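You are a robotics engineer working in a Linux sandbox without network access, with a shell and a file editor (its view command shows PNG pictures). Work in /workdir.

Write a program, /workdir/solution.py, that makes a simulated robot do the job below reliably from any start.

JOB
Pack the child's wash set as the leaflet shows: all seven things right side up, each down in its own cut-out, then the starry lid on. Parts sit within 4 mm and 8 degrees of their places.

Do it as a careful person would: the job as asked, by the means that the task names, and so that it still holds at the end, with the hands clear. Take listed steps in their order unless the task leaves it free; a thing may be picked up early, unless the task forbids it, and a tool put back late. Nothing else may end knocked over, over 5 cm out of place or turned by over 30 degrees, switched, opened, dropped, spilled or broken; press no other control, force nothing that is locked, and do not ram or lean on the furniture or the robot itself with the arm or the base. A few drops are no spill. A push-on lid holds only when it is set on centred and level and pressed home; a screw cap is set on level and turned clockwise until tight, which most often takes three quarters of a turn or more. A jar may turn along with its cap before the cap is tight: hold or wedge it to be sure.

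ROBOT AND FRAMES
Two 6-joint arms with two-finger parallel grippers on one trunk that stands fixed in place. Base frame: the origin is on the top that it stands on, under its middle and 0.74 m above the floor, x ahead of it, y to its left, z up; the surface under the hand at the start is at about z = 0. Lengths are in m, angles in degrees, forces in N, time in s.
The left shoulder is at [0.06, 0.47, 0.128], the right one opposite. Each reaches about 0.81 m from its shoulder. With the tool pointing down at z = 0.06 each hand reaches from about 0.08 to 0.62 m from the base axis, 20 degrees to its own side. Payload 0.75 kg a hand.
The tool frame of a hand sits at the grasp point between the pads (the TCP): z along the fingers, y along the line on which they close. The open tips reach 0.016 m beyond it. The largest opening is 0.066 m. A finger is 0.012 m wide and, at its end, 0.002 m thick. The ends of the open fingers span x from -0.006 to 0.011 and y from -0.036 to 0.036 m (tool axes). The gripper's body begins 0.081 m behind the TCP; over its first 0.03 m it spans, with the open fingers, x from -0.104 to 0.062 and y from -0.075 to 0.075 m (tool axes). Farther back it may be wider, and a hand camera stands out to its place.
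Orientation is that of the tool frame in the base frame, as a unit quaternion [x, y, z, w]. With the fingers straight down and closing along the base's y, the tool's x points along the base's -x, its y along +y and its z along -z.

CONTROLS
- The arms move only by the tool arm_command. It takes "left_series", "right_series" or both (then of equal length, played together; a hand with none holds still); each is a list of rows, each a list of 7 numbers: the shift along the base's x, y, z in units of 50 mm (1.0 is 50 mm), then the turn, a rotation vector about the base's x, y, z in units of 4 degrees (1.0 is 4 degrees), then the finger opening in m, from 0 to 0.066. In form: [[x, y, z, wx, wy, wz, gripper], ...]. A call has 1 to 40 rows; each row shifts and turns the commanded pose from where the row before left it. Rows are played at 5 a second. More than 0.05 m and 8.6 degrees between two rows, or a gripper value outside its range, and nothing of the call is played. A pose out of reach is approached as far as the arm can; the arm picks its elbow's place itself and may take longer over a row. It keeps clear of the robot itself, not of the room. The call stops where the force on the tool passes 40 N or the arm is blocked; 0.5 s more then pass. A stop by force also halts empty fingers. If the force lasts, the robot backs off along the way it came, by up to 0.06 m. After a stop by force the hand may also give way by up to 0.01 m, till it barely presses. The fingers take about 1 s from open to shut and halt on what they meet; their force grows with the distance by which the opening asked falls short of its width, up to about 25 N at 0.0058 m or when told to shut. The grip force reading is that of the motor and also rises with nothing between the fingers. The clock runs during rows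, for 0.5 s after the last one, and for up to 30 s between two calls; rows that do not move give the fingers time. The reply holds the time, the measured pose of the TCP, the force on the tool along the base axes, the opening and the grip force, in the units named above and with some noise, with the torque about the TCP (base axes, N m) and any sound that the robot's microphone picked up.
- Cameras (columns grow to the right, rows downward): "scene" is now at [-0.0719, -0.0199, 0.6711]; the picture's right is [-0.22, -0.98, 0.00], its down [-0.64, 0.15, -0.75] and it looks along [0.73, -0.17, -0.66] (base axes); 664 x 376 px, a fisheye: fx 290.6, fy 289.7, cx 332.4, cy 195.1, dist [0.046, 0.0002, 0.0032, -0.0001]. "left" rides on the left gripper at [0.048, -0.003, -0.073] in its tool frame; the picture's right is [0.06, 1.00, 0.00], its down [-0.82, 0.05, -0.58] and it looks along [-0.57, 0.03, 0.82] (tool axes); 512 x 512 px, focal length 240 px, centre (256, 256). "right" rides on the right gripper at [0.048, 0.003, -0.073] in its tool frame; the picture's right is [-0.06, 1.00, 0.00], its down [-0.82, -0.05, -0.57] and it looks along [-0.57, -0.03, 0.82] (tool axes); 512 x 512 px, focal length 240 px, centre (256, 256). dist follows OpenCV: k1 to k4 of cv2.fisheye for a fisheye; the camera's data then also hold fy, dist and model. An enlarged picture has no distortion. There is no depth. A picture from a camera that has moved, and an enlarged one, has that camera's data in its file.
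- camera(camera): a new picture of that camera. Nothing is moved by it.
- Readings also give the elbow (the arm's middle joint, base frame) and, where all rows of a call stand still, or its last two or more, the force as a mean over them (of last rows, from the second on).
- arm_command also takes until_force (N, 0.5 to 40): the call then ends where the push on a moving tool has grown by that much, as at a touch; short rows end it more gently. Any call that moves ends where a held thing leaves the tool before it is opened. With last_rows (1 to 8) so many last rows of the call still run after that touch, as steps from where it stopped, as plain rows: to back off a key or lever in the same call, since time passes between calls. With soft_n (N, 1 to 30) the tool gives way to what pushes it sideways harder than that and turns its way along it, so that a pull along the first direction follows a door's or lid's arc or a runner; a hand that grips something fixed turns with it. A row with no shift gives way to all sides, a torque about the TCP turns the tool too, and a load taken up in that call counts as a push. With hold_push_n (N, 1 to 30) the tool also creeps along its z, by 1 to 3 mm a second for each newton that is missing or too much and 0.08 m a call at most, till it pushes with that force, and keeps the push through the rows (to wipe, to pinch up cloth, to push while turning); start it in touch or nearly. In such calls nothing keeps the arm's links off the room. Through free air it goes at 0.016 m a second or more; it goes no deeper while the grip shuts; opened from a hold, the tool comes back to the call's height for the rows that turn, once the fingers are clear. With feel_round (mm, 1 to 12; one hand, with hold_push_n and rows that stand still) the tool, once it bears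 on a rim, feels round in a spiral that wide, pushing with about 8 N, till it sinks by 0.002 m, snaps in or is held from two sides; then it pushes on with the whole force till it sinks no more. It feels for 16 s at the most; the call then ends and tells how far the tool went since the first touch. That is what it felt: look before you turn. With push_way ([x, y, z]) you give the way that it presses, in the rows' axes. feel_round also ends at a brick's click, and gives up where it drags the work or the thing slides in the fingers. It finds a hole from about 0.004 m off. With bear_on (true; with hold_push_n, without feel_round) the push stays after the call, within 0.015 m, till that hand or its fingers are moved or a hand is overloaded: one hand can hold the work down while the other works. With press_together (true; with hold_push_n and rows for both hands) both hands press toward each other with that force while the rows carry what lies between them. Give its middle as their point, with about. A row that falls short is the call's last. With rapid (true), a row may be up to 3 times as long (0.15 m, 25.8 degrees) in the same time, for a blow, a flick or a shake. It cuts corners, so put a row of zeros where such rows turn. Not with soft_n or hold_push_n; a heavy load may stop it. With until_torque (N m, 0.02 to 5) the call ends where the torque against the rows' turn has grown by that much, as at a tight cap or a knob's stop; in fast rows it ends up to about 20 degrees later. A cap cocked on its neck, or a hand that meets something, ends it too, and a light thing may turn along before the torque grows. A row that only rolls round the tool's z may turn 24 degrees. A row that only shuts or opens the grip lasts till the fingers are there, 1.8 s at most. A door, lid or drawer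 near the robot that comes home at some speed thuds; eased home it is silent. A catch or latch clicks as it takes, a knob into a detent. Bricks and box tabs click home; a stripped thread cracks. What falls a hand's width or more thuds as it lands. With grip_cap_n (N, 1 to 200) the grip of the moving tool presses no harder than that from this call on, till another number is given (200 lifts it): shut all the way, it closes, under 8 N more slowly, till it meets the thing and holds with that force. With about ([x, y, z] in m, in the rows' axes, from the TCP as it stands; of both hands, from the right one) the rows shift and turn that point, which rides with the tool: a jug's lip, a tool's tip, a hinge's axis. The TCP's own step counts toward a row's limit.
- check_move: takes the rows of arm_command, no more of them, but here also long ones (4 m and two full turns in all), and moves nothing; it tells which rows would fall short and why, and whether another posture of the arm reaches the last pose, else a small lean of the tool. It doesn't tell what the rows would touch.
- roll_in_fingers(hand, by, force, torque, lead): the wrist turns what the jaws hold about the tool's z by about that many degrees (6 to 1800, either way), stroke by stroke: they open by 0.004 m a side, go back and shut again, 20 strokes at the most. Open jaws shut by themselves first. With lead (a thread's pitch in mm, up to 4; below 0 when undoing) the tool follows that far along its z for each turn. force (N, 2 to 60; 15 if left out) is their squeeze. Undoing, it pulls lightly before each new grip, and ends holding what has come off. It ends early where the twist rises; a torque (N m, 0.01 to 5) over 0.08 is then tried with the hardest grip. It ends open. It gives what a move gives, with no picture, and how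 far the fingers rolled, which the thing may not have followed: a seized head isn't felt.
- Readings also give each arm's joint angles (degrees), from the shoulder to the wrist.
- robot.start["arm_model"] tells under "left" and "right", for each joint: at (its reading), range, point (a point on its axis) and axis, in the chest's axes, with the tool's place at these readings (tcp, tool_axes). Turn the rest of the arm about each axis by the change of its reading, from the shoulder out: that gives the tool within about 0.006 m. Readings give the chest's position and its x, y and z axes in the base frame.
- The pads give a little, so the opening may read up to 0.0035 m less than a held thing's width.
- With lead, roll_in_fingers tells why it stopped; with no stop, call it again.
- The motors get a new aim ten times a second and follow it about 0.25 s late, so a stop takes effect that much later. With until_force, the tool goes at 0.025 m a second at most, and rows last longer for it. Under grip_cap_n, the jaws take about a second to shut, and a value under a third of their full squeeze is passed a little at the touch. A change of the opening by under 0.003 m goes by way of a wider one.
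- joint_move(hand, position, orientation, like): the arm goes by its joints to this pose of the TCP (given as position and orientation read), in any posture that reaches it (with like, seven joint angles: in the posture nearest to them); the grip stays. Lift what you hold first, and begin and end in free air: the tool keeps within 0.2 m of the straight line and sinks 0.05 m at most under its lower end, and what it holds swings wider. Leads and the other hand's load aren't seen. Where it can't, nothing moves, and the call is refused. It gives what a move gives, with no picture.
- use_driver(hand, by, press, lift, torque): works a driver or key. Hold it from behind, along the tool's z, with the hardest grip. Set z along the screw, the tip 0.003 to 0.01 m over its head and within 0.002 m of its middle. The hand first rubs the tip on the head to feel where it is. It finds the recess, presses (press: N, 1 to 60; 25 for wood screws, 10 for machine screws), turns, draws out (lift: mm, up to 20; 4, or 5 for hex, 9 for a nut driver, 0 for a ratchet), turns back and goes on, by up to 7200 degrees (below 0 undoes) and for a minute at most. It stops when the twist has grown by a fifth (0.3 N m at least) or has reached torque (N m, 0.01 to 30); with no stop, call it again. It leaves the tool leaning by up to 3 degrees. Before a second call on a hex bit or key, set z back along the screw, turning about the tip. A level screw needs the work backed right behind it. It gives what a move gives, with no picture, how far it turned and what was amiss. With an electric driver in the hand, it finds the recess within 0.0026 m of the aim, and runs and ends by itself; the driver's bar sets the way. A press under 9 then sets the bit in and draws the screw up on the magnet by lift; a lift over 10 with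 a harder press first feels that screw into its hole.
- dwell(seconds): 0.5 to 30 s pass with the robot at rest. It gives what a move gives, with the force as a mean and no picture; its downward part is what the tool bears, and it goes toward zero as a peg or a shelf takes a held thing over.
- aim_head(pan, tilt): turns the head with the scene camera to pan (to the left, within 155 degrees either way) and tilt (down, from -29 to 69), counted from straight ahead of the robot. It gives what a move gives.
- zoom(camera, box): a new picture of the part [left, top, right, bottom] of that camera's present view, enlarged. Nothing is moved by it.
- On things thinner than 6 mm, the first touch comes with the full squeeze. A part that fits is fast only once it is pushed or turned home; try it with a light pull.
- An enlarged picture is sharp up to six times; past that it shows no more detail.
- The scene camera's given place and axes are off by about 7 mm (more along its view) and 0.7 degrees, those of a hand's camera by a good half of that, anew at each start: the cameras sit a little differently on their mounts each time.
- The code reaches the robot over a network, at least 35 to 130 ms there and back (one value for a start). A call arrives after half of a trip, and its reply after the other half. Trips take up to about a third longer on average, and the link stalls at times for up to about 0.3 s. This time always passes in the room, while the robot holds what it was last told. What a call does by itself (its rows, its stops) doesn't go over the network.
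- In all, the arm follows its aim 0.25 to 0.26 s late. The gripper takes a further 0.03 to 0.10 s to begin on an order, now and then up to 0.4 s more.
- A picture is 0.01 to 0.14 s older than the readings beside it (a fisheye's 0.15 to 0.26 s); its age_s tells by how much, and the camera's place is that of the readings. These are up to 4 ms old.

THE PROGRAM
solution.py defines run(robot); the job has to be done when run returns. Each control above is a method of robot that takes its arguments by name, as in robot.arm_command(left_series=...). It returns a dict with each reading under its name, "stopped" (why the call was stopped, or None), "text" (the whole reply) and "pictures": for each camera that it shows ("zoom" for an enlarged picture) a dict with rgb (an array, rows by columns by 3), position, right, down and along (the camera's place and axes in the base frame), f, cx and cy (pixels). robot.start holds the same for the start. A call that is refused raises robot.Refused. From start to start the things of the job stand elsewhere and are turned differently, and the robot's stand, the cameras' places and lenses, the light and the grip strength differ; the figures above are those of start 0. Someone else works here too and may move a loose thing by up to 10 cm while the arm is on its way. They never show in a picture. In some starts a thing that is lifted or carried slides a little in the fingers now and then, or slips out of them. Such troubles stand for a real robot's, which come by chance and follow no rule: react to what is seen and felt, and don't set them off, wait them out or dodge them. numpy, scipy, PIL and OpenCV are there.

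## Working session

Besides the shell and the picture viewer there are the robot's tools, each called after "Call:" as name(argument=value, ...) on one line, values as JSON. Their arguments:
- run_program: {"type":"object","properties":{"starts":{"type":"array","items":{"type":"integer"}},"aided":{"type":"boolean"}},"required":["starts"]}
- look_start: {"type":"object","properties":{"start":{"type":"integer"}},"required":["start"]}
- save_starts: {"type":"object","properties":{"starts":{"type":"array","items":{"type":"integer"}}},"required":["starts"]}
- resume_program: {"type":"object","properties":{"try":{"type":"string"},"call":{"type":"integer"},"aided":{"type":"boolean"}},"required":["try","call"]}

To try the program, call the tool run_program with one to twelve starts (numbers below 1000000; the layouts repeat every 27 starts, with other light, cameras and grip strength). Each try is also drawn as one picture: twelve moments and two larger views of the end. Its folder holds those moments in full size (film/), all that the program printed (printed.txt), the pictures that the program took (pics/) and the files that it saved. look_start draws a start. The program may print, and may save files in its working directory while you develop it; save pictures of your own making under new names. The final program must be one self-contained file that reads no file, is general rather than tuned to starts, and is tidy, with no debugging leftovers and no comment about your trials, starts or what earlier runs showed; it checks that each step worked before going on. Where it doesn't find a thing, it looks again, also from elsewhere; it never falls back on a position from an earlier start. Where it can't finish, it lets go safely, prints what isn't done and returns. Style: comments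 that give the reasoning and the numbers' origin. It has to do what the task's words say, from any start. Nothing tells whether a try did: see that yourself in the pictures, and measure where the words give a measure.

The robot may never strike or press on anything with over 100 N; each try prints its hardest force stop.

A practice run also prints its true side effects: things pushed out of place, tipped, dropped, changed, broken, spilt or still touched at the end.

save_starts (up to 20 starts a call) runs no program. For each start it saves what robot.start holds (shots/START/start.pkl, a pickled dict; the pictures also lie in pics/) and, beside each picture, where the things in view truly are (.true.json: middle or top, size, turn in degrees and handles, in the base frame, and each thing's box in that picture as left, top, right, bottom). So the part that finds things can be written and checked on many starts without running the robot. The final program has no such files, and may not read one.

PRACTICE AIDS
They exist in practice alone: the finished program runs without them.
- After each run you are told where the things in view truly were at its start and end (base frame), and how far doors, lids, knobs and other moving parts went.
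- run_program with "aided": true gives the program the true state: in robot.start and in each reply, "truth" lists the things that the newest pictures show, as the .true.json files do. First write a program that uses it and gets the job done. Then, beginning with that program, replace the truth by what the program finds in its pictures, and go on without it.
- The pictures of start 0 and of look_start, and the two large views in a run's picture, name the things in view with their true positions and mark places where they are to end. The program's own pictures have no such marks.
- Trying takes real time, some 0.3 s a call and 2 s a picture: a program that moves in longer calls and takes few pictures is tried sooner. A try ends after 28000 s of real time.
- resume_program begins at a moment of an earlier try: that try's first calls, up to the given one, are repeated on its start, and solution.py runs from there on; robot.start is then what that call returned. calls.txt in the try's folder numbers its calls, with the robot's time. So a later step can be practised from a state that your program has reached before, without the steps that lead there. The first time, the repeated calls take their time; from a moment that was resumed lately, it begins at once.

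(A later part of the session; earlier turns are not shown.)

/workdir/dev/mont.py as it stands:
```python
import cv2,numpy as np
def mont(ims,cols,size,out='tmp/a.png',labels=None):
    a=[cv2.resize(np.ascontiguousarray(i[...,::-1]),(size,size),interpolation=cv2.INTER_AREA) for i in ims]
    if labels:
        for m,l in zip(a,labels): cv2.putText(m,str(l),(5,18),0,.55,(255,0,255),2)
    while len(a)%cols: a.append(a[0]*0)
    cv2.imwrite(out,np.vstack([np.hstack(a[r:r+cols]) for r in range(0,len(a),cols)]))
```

```bash
cd /workdir; cat src/60_job.py src/90_run.py; cat dev/build.py dev/lib.py
```

```text
# --------------------------------------------------------------------------------------
# The job
# --------------------------------------------------------------------------------------

NEAR = [6, 6, 6, 1.5, 1.5, 5]           # spread of a guess for a thing under the hand
TRACKED = [2, 2, 2, 0.5, 0.5, 0.5]      # and for one just seen, after a small move
GAP = 4.0                               # height over the edge at which a thing is lined up


def margin_round(shape, place, margin):
    """The corners of a block round a shape."""
    low, high = shape.corners.min(0), shape.corners.max(0)
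    outline = rectangle(*(shape.size[:2] + 2 * margin), *(low + high)[:2] / 2)
    return apply(place, np.vstack([at_height(outline, 0), at_height(outline, high[2])]))


def misfit(thing, place, goal):
    """How far, sideways, the worst corner of a thing's foot is from where it should be."""
    corners = np.zeros((1, 3)) if thing.turns == ROUND else outline_points(thing)[:4]
    return abs(apply(inverse(goal) @ place, corners) - corners)[:, :2].max()


def tool_to_bring(arm, place, goal):
    """The tool pose that brings the held thing from a place to a goal.

    A slight tilt does no harm and isn't measured well, so it is left as it is.
    """
    step = to_step(inverse(place) @ goal)
    step[3:5] *= abs(step[3:5]) > (0.3 if arm.held is LID else 1.2)
    step[5] *= arm.held.turns != ROUND
    return place @ from_step(step) @ inverse(place) @ arm.tool


class Job:
    def __init__(self, robot):
        self.robot, self.table = robot, Table(robot)
        self.arms = [Arm(robot, 'left'), Arm(robot, 'right')]
        self.lid_on = False

    # ---- getting ready

    def park(self, arm):
        """Up and to the side, where the head sees the whole table past it."""
        if not arm.in_step:
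            arm.resume()
        goal = tool_pose((300, 400 * arm.side - 20, 300), 0)
        if np.linalg.norm((arm.tool - goal)[:3, 3]) > 30:
            travel(arm, goal, Obstacles(self.table))

    def level(self, arm):
        """Learns how far the arm's readings are off, from a view of the box."""
        box, place = self.table.box, self.table.box_place
        way = unit((place[:3, 3] - arm.shoulder) * [1, 1, 0])
        for back, height, lean in ((75, 200, 15), (150, 180, 25), (230, 160, 35), (300, 150, 40)):
            view = tool_pose(place[:3, 3] - back * way + [0, 0, height], np.degrees(np.arctan2(way[1], way[0])), lean)
            q = arm.solve(view)
            if not comfortable(q) or q[2] < 45:
                continue
            arm.asked = WIDEST
            travel(arm, view, Obstacles(self.table))
            picture = arm.look()
            found = locate(box, picture, place, 60, range(-9, 10, 3), [15, 15, 15, 4, 4, 4],
                           picture.mask(self.table.contents(place), 12), (-10, 10), 20)
            note('level', arm.hand, found and (found.score, found.share, found.hits))  #DBG
            if found and found.share > 0.6:
                arm.correct(place @ inverse(found.place) @ arm.tool)
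                note('   error', arm.shift, Rotation.from_matrix(arm.turn).as_rotvec(degrees=True))  #DBG
                return
        raise Setback(f"the {arm.hand} hand's camera doesn't find the box")

    # ---- picking up

    def sight(self, arm, thing, move):
        """Finds the thing under the hovering hand, provided that nobody has moved it."""
        expected = self.table.places[thing]
        picture = arm.look(margin_round(thing, expected, 35))
        yaws = [0] if thing.turns == ROUND else [half + by for half in range(0, 360, 360 // thing.turns)
                                                  for by in (-6, -3, 0, 3, 6)]
        found = locate(thing, picture, expected, 24, yaws, NEAR, heights=(-6, 0, 6))
        note('sight', thing.name, found and (found.score, found.share, found.hits, to_step(inverse(expected) @ found.place)))  #DBG
        if not found or found.share < 0.5:
            raise Setback(f"the {thing.name} isn't where it was")
        if abs(yaw_of(inverse(expected) @ found.place)) > 90:       # a carton, the other way round
            move.grasp, move.goal = pose(rz=180) @ move.grasp, move.goal @ pose(rz=180)
        return found.place

    def track(self, arm, thing, place):
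        """The thing's pose from a new picture, after a short move of the hand."""
        picture = arm.look(margin_round(thing, place, 10))
        found = fit(thing, picture, place, [3, 3, 3, 1, 1, 1], (12, 8, 5, 3, 3))
        note('track', thing.name, found.share, found.hits, to_step(inverse(place) @ found.place))  #DBG
        if found.share < 0.4:
            raise Setback(f'I lost sight of the {thing.name}')
        return found.place

    def pick(self, thing, move):
        arm, expected = move.arm, self.table.places[thing]
        arm.asked = move.opening
        hover = raised_clear(expected @ move.grasp, expected[2, 3])
        travel(arm, hover, Obstacles(self.table))
        place = self.sight(arm, thing, move)
        # First to just over the thing, then round it, with a fresh look at each height.
        for height in (thing.size[2] - thing.grip_z + 6, 0):
            goal = shifted(place @ move.grasp, [0, 0, height])
            arm.settle(goal, 1.2)
            place = self.track(arm, thing, place)
        goal = place @ move.grasp
        if np.linalg.norm((goal - arm.tool)[:3, 3]) > 1.5:
            arm.settle(goal, 1.0)
        hold = inverse(arm.tool) @ place
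        arm.grip(0)
        note('gripped', thing.name, arm.opening, to_step(move.grasp @ hold))  #DBG
        if not -5 < arm.opening - thing.width < 4:      # the pads give by up to 3.5 mm
            raise Setback(f'the fingers closed to {arm.opening:.0f} mm on the {thing.name}')
        arm.held, arm.hold = thing, shifted(hold, [0, -apply(hold, [thing.grip_x, 0, thing.grip_z])[1], 0])
        arm.straight(shifted(arm.tool, [0, 0, CLEAR - expected[2, 3]]), free=False)
        self.check_grip(arm)
        if thing is not LID:
            self.find_held(arm, arm.look(margin_round(thing, arm.tool @ arm.hold, 12)), 4)

    def check_grip(self, arm):
        if arm.opening < arm.held.width - 6:
            raise Setback(f'the {arm.held.name} slipped out of the fingers')

    def find_held(self, arm, picture, doubt):
        """The held thing's pose. It may have slid between the pads, or swung about them."""
        thing, guess = arm.held, arm.tool @ arm.hold
        tips = inverse(arm.hold) @ pose(Fingers.TIP)
        spread = spread_about(tips, np.multiply(doubt, [1, 0.4, 1, 0.8, 1.5, 0.5]))
        best = fit(thing, picture, guess, spread, (12, 8, 5, 3, 3))
        slides = [pose((x, 0, z), ry=swing) for swing in (0, -10, 10, -22, 22)
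                  for z in (0, 5) for x in (0, -6, 6)]
        for slide in slides if best.share < 0.7 else []:
            found = fit(thing, picture, guess, spread_about(tips, [8, 2, 8, 6, 20, 3]),
                        (14, 10, 6, 4, 3, 3), start=guess @ tips @ slide @ inverse(tips))
            if found.share > best.share + 0.08:
                best = found
            if best.share > 0.8:
                break
        note('held', thing.name, best.share, best.hits, to_step(inverse(guess) @ best.place), 'sd', np.sqrt(np.diag(best.covariance)), arm.opening)  #DBG
        if best.share < 0.35:
            raise Setback(f"I can't make out the {thing.name} in the fingers")
        arm.hold = inverse(arm.tool) @ best.place
        return best.place

    # ---- putting down

    def carry(self, arm, goal):
        travel(arm, raised_clear(goal, goal[2, 3]) @ inverse(arm.hold), Obstacles(self.table, [arm.held]))
        self.check_grip(arm)

    def let_go(self, arm, room):
        """Opens by so many mm and rises till the fingertips are clear of everything."""
        width = arm.held.width if arm.held else arm.opening
        arm.held = None
        arm.grip(max(width + room, arm.asked))
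        tips = apply(arm.tool, Fingers.TIP)[2]
        if tips < CLEAR + 20:
            arm.straight(shifted(arm.tool, [0, 0, max(CLEAR + 8 - tips, 30)]), free=False)

    def put_on_table(self, arm, goal):
        thing = arm.held
        self.carry(arm, goal)
        if thing is not LID:
            self.find_held(arm, arm.look(margin_round(thing, arm.tool @ arm.hold, 12)), 2)
        # The table's height under the hand is known to some 6 mm only. The arm is soft, at
        # 0.5 N a mm, so aiming that much too low sets the thing down gently.
        arm.settle(shifted(goal, [0, 0, 14]) @ inverse(arm.hold), 2)
        arm.straight(shifted(goal, [0, 0, -6]) @ inverse(arm.hold), 5, free=False)
        self.table.places[thing] = goal
        self.let_go(arm, 10)

    def see_both(self, arm, box_place, home):
        """The held thing and the box, from one picture, so that the camera's errors cancel."""
        thing, table = arm.held, self.table
        picture = arm.look(np.vstack([margin_round(thing, arm.tool @ arm.hold, 10),
                                      margin_round(thing, box_place @ home, 60)]))
        place = self.find_held(arm, picture, 1)
        hidden = picture.mask([(thing, place)] + table.contents(box_place), 5)
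        found = fit(table.box, picture, box_place, spread_about(home, TRACKED), (10, 6, 4, 3, 3), hidden)
        note('box', found.share, found.hits, to_step(inverse(box_place @ home) @ found.place @ home), 'sd', np.sqrt(np.diag(found.covariance)))  #DBG
        if found.share < 0.35:
            raise Setback('I lost sight of the box')
        return place, found.place

    def lower_into(self, arm, see, box_place, home, depth):
        """Lines the held thing up just over its place and lowers it; again if it catches."""
        thing = arm.held
        place = arm.tool @ arm.hold
        over = home @ pose((0, 0, depth + GAP))
        for attempt in range(5):
            for look in range(7):
                goal = tool_to_bring(arm, place, box_place @ over)
                if look or attempt:
                    arm.settle(goal)
                else:           # the first move is a long one, and so is aimed a little high
                    arm.settle(shifted(goal, [0, 0, 3]), 1.0)
                self.check_grip(arm)
                place, box_place = see(arm, box_place, home)
                height = (inverse(box_place @ over) @ place)[2, 3]
                note('  lined', misfit(thing, place, box_place @ over), to_step(inverse(box_place @ over) @ place))  #DBG
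                if misfit(thing, place, box_place @ over) < 0.5 + 0.1 * look and height < 2.5:
                    break
            arm.straight(tool_to_bring(arm, place, box_place @ home), 4, free=False)
            place, box_place = see(arm, box_place, home)
            left = apply(inverse(box_place @ home) @ place, outline_points(thing))[:, 2].max()
            note('  lowered', left, to_step(inverse(box_place @ home) @ place), arm.force)  #DBG
            if left < depth - 4:
                if left > 2.5:
                    arm.straight(shifted(arm.tool, [0, 0, -left]), 4, free=False)
                return box_place
            arm.straight(shifted(arm.tool, [0, 0, GAP + max(depth - left, 0)]), 4, free=False)
            place, box_place = see(arm, box_place, home)
        raise Setback(f"the {thing.name} doesn't go down into its place")

    def put_in_box(self, arm, goal):
        thing, table = arm.held, self.table
        home = inverse(table.box_place) @ goal
        self.carry(arm, goal)
        picture = arm.look()
        place = self.find_held(arm, picture, 2)
        found = locate(table.box, picture, table.box_place, 30, (-4, -2, 0, 2, 4), NEAR,
                       picture.mask([(thing, place)] + table.contents(table.box_place), 6), (-5, 5), 8)
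        note('box sight', found and (found.score, found.share, found.hits, to_step(inverse(table.box_place) @ found.place)))  #DBG
        if not found or found.share < 0.5:
            raise Setback("the box isn't where it was")
        box_place = self.lower_into(arm, self.see_both, found.place, home, Box.INSERT - Box.FLOOR)
        self.let_go(arm, 4)     # the box's wall leaves some fingers no more room than this
        self.check_seat(arm, thing, box_place, home)

    def check_seat(self, arm, thing, box_place, home):
        table = self.table
        picture = arm.look(margin_round(thing, box_place @ home, 90))
        hidden = picture.mask([(thing, box_place @ home)] + table.contents(box_place), 6)
        box_place = fit(table.box, picture, box_place, NEAR, (12, 8, 5, 3, 3), hidden).place
        found = fit(thing, picture, box_place @ home, [2, 2, 4, 2, 2, 2], (10, 8, 5, 3, 3))
        off = inverse(box_place @ home) @ found.place
        note('seat', thing.name, found.share, found.hits, to_step(off))  #DBG
        if found.share < 0.35 or np.linalg.norm(off[:3, 3]) > 4 or tilt_of(off) > 5:
            raise Setback(f"the {thing.name} isn't down in its cut-out")
        table.set_packed(table.packed + [thing])
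        del table.places[thing]

    # ---- the lid: it hides the box from the hand, so the head does the looking

    def see_lid(self, arm, box_place, home):
        table, guess = self.table, arm.tool @ arm.hold
        picture = table.head.look(np.vstack([margin_round(LID, guess, 15), margin_round(table.box, box_place, 15)]))
        picture.hidden |= arm_mask(picture, arm)
        beneath = picture.mask([(table.box, box_place)], 3) & (1 - picture.cover(apply(guess, LID.solids[0].corners[4:]), 0))
        found = fit(LID, picture, guess, [6, 6, 6, 2, 2, 2], (12, 8, 5, 3, 3), beneath)
        if found.share < 0.6:
            found = locate(LID, picture, guess, 30, range(-9, 10, 3), [6, 6, 10, 5, 5, 4], beneath, (-8, 8), 10)
        if not found:
            raise Setback('I lost sight of the lid')
        arm.hold = inverse(arm.tool) @ found.place
        box = fit(table.box, picture, box_place, [2, 2, 0.05, 0.02, 0.02, 1], (8, 5, 3, 3),
                  picture.mask([(LID, found.place)], 8))
        note('lid', found.share, found.hits, to_step(inverse(guess) @ found.place), 'box', box.share, box.hits, to_step(inverse(box_place) @ box.place))  #DBG
        if box.share < 0.4:
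            raise Setback("the box isn't where it was")
        return found.place, box.place

    def look_at_box(self):
        """The box's pose as exactly as the head can tell it."""
        table = self.table
        picture = table.head.look(margin_round(table.box, table.box_place, 15))
        found = fit(table.box, picture, table.box_place, ON_TABLE, (8, 5, 3, 3),
                    picture.mask(table.contents(table.box_place)))
        note('box close', found.share, found.hits, to_step(inverse(table.box_place) @ found.place))  #DBG
        return found.place

    def put_lid_on(self, arm, goal, box_place):
        self.carry(arm, goal)
        self.see_lid(arm, box_place, HOMES[LID])
        box_place = self.lower_into(arm, self.see_lid, box_place, HOMES[LID], Box.RIM - HOMES[LID][2, 3])
        self.table.places[LID] = box_place @ HOMES[LID]
        self.let_go(arm, 16)
        self.park(arm)
        self.check_lid(box_place)

    def check_lid(self, box_place):
        table = self.table
        picture = table.head.look(margin_round(LID, box_place @ HOMES[LID], 25))
        lid = fit(LID, picture, box_place @ HOMES[LID], [3, 3, 6, 2, 2, 1], (10, 8, 5, 3, 3))
        box = fit(table.box, picture, box_place, [3, 3, 0.05, 0.02, 0.02, 1], (8, 5, 3, 3),
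                  picture.mask([(LID, lid.place)], 8))
        off = inverse(box.place @ HOMES[LID]) @ lid.place
        note('lid seat', lid.share, box.share, to_step(off))  #DBG
        if lid.share < 0.4 or np.linalg.norm(off[:3, 3]) > 4 or tilt_of(off) > 1.5:
            raise Setback("the lid isn't down on the box")
        self.lid_on = True

    # ---- the whole

    def done(self, thing):
        return self.lid_on if thing is LID else thing in self.table.packed

    def advance(self, thing):
        """One look over the table and one move of the thing: home, or to where it can go home from."""
        for arm in self.arms:
            self.park(arm)
        self.table.survey(thing)
        box_place = self.look_at_box() if thing is LID else None
        move = Planner(self.table, self.arms, thing).plan()
        if not move.arm.levelled:
            self.level(move.arm)
            move = Planner(self.table, [arm for arm in self.arms], thing).plan()
            if not move.arm.levelled:
                self.level(move.arm)
        note('MOVE', thing.name, move.arm.hand, move.cost, move.final, 'lean', 180 - tilt_of(move.grasp), 'opening', move.opening)  #DBG
        self.pick(thing, move)
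        if not move.final:
            self.put_on_table(move.arm, move.goal)
        elif thing is LID:
            self.put_lid_on(move.arm, move.goal, box_place)
        else:
            self.put_in_box(move.arm, move.goal)

    def make_safe(self):
        """After a setback: sets down what is still held, and gets the hands clear of the table."""
        for arm in self.arms:
            try:
                if not arm.in_step:
                    arm.resume()
                if arm.held and arm.opening > arm.held.width - 6:
                    foot = (arm.tool @ arm.hold)[2, 3]
                    arm.straight(shifted(arm.tool, [0, 0, max(CLEAR - foot, 0)]), free=False)
                    self.put_on_table(arm, self.table.places[arm.held])
                elif apply(arm.tool, Fingers.TIP)[2] < CLEAR:
                    arm.held = None
                    self.let_go(arm, 4)
                arm.held = None
            except (Setback, self.robot.Refused) as trouble:
                print(f'While getting clear: {trouble}.')

    def run(self):
        for arm in self.arms:
            self.park(arm)
            arm.find_fingertips()
        for thing in THINGS + [LID]:
            for _ in range(6):
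                try:
                    self.advance(thing)
                except (Setback, self.robot.Refused) as trouble:
                    print(f'Setback: {trouble}.')
                    note('SETBACK', trouble)  #DBG
                    self.make_safe()
                if self.done(thing):
                    break
            else:
                break
        for arm in self.arms:
            self.park(arm)
        undone = [thing.name for thing in THINGS + [LID] if not self.done(thing)]
        print('Not done: ' + ', '.join(undone) + '.' if undone else 'The set is packed and the lid is on.')


def arm_mask(picture, arm):
    """What the gripper and forearm hide from the head."""
    _, elbow, wrist, _ = joint_frames(arm.side, arm.joints)
    cube = np.vstack([at_height(rectangle(90, 90), z) for z in (-45, 45)])
    elbow, wrist = elbow[:3, 3] + cube, wrist[:3, 3] + cube
    gripper = apply(arm.tool, gripper_points(arm.opening))
    return (picture.cover(gripper, 5) | picture.cover(np.vstack([elbow, wrist]))
            | picture.cover(np.vstack([wrist, apply(arm.tool, cube - [0, 0, 130])])))


def run(robot):
    try:  #DBG
        Job(robot).run()  #DBG
    finally:  #DBG
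        print('time', CLOCK[0]); dbg_save()  #DBG
    return  #DBG
    Job(robot).run()
import glob,sys
final='final' in sys.argv
t=''.join(open(f).read() for f in sorted(glob.glob('/workdir/src/*.py')))
if final: t=''.join(l for l in t.splitlines(True) if '#DBG' not in l)
open('/workdir/solution.py','w').write(t); compile(t,'solution.py','exec'); print(len(t.splitlines()),'lines')
import glob,pickle,sys,time
for f in sorted(glob.glob('/workdir/src/[1-8]*.py')): exec(compile(open(f).read(),f,'exec'))
np.set_printoptions(precision=2,suppress=True,linewidth=200)
sys.path.insert(0,'/workdir/dev')
from mont import mont
def overlay(p,scale=1):
    im=cv2.resize(np.clip(p.rgb,0,255).astype('u1'),None,fx=scale,fy=scale)
    for px,seen,found,hits,*_ in p.draw:
        for a,b,f,h in zip(px,seen,found,hits):
            q=tuple((((b if h else a)+.5)*scale*16-8).astype(int).tolist())
            cv2.circle(im,q,20,(0,255,0) if h else (255,0,0) if f else (0,0,255),-1,cv2.LINE_AA,4)
    return im
```

Call:
run_program(starts=[20,25])

```text
start 20: the program ran to its end; ended at 249 s after 176 calls; force stops 0; side effects: none; picture: runs/009_start20/film.png
truly, at the start (base frame, m): wash set box middle [0.262, -0.032, 0.024], turned -6.0 degrees; toothbrush carton middle [0.221, 0.148, 0.011], turned 12.0 degrees; balm tin middle [0.185, 0.22, 0.011], turned -132.0 degrees; tooth gel carton middle [0.327, 0.334, 0.013], turned 87.0 degrees; travel shampoo middle [0.381, 0.184, 0.013], turned -100.0 degrees; honey soap carton middle [0.498, 0.257, 0.012], turned 180.0 degrees; cream tin middle [0.076, 0.231, 0.012], turned -95.0 degrees; bath boat middle [0.47, 0.026, 0.02], turned 23.0 degrees; starry lid middle [0.286, -0.343, 0.024], turned 124.0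 degrees; wash set leaflet middle [0.643, -0.116, 0.133], turned -84.0 degrees
truly, at the end (base frame, m): wash set box middle [0.264, -0.039, 0.024], turned -6.0 degrees; toothbrush carton middle [0.239, 0.031, 0.015], turned -7.0 degrees; balm tin middle [0.364, 0.012, 0.015], turned 146.0 degrees; tooth gel carton middle [0.204, -0.017, 0.017], turned 173.0 degrees; travel shampoo middle [0.328, -0.039, 0.017], turned -6.0 degrees; honey soap carton middle [0.498, 0.257, 0.012], turned 180.0 degrees; cream tin middle [0.076, 0.231, 0.012], turned -95.0 degrees; bath boat middle [0.47, 0.026, 0.02], turned 23.0 degrees; starry lid middle [0.286, -0.343, 0.024], turned 124.0 degrees
Setback: the soap carton isn't where it was.
Setback: the soap carton isn't where it was.
Setback: the soap carton isn't where it was.
Setback: the soap carton isn't where it was.
Setback: the soap carton isn't where it was.
Setback: the soap carton isn't where it was.
Not done: soap carton, cream tin, bath boat, lid.
time 248.7

start 25: the program ran to its end; ended at 451 s after 352 calls; force stops 0; side effects: none; picture: runs/009_start25/film.png
truly, at the start (base frame, m): wash set box middle [0.357, -0.005, 0.024], turned -92.0 degrees; toothbrush carton middle [0.562, 0.419, 0.011], turned 64.0 degrees; balm tin middle [0.189, 0.052, 0.011], turned -146.0 degrees; tooth gel carton middle [0.409, 0.444, 0.013], turned -65.0 degrees; travel shampoo middle [0.32, 0.216, 0.013], turned -64.0 degrees; honey soap carton middle [0.111, 0.059, 0.012], turned 126.0 degrees; cream tin middle [0.444, 0.254, 0.012], turned -73.0 degrees; bath boat middle [0.234, 0.321, 0.02], turned 99.0 degrees; starry lid middle [0.351, -0.321, 0.024], turned 107.0 degrees; wash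 set leaflet middle [0.649, 0.02, 0.133], turned -90.0 degrees
truly, at the end (base frame, m): wash set box middle [0.363, -0.008, 0.024], turned -93.0 degrees; toothbrush carton middle [0.432, 0.022, 0.015], turned -93.0 degrees; balm tin middle [0.422, -0.104, 0.015], turned -15.0 degrees; tooth gel carton middle [0.379, 0.05, 0.017], turned -92.0 degrees; travel shampoo middle [0.364, -0.072, 0.017], turned -93.0 degrees; honey soap carton middle [0.315, 0.075, 0.016], turned 88.0 degrees; cream tin middle [0.31, -0.002, 0.016], turned -75.0 degrees; bath boat middle [0.305, -0.082, 0.024], turned -93.0 degrees; starry lid middle [0.363, -0.007, 0.054], turned 87.0 degrees
Setback: the box isn't where it was.
Setback: I lost sight of the soap carton.
The set is packed and the lid is on.
time 451.3
```

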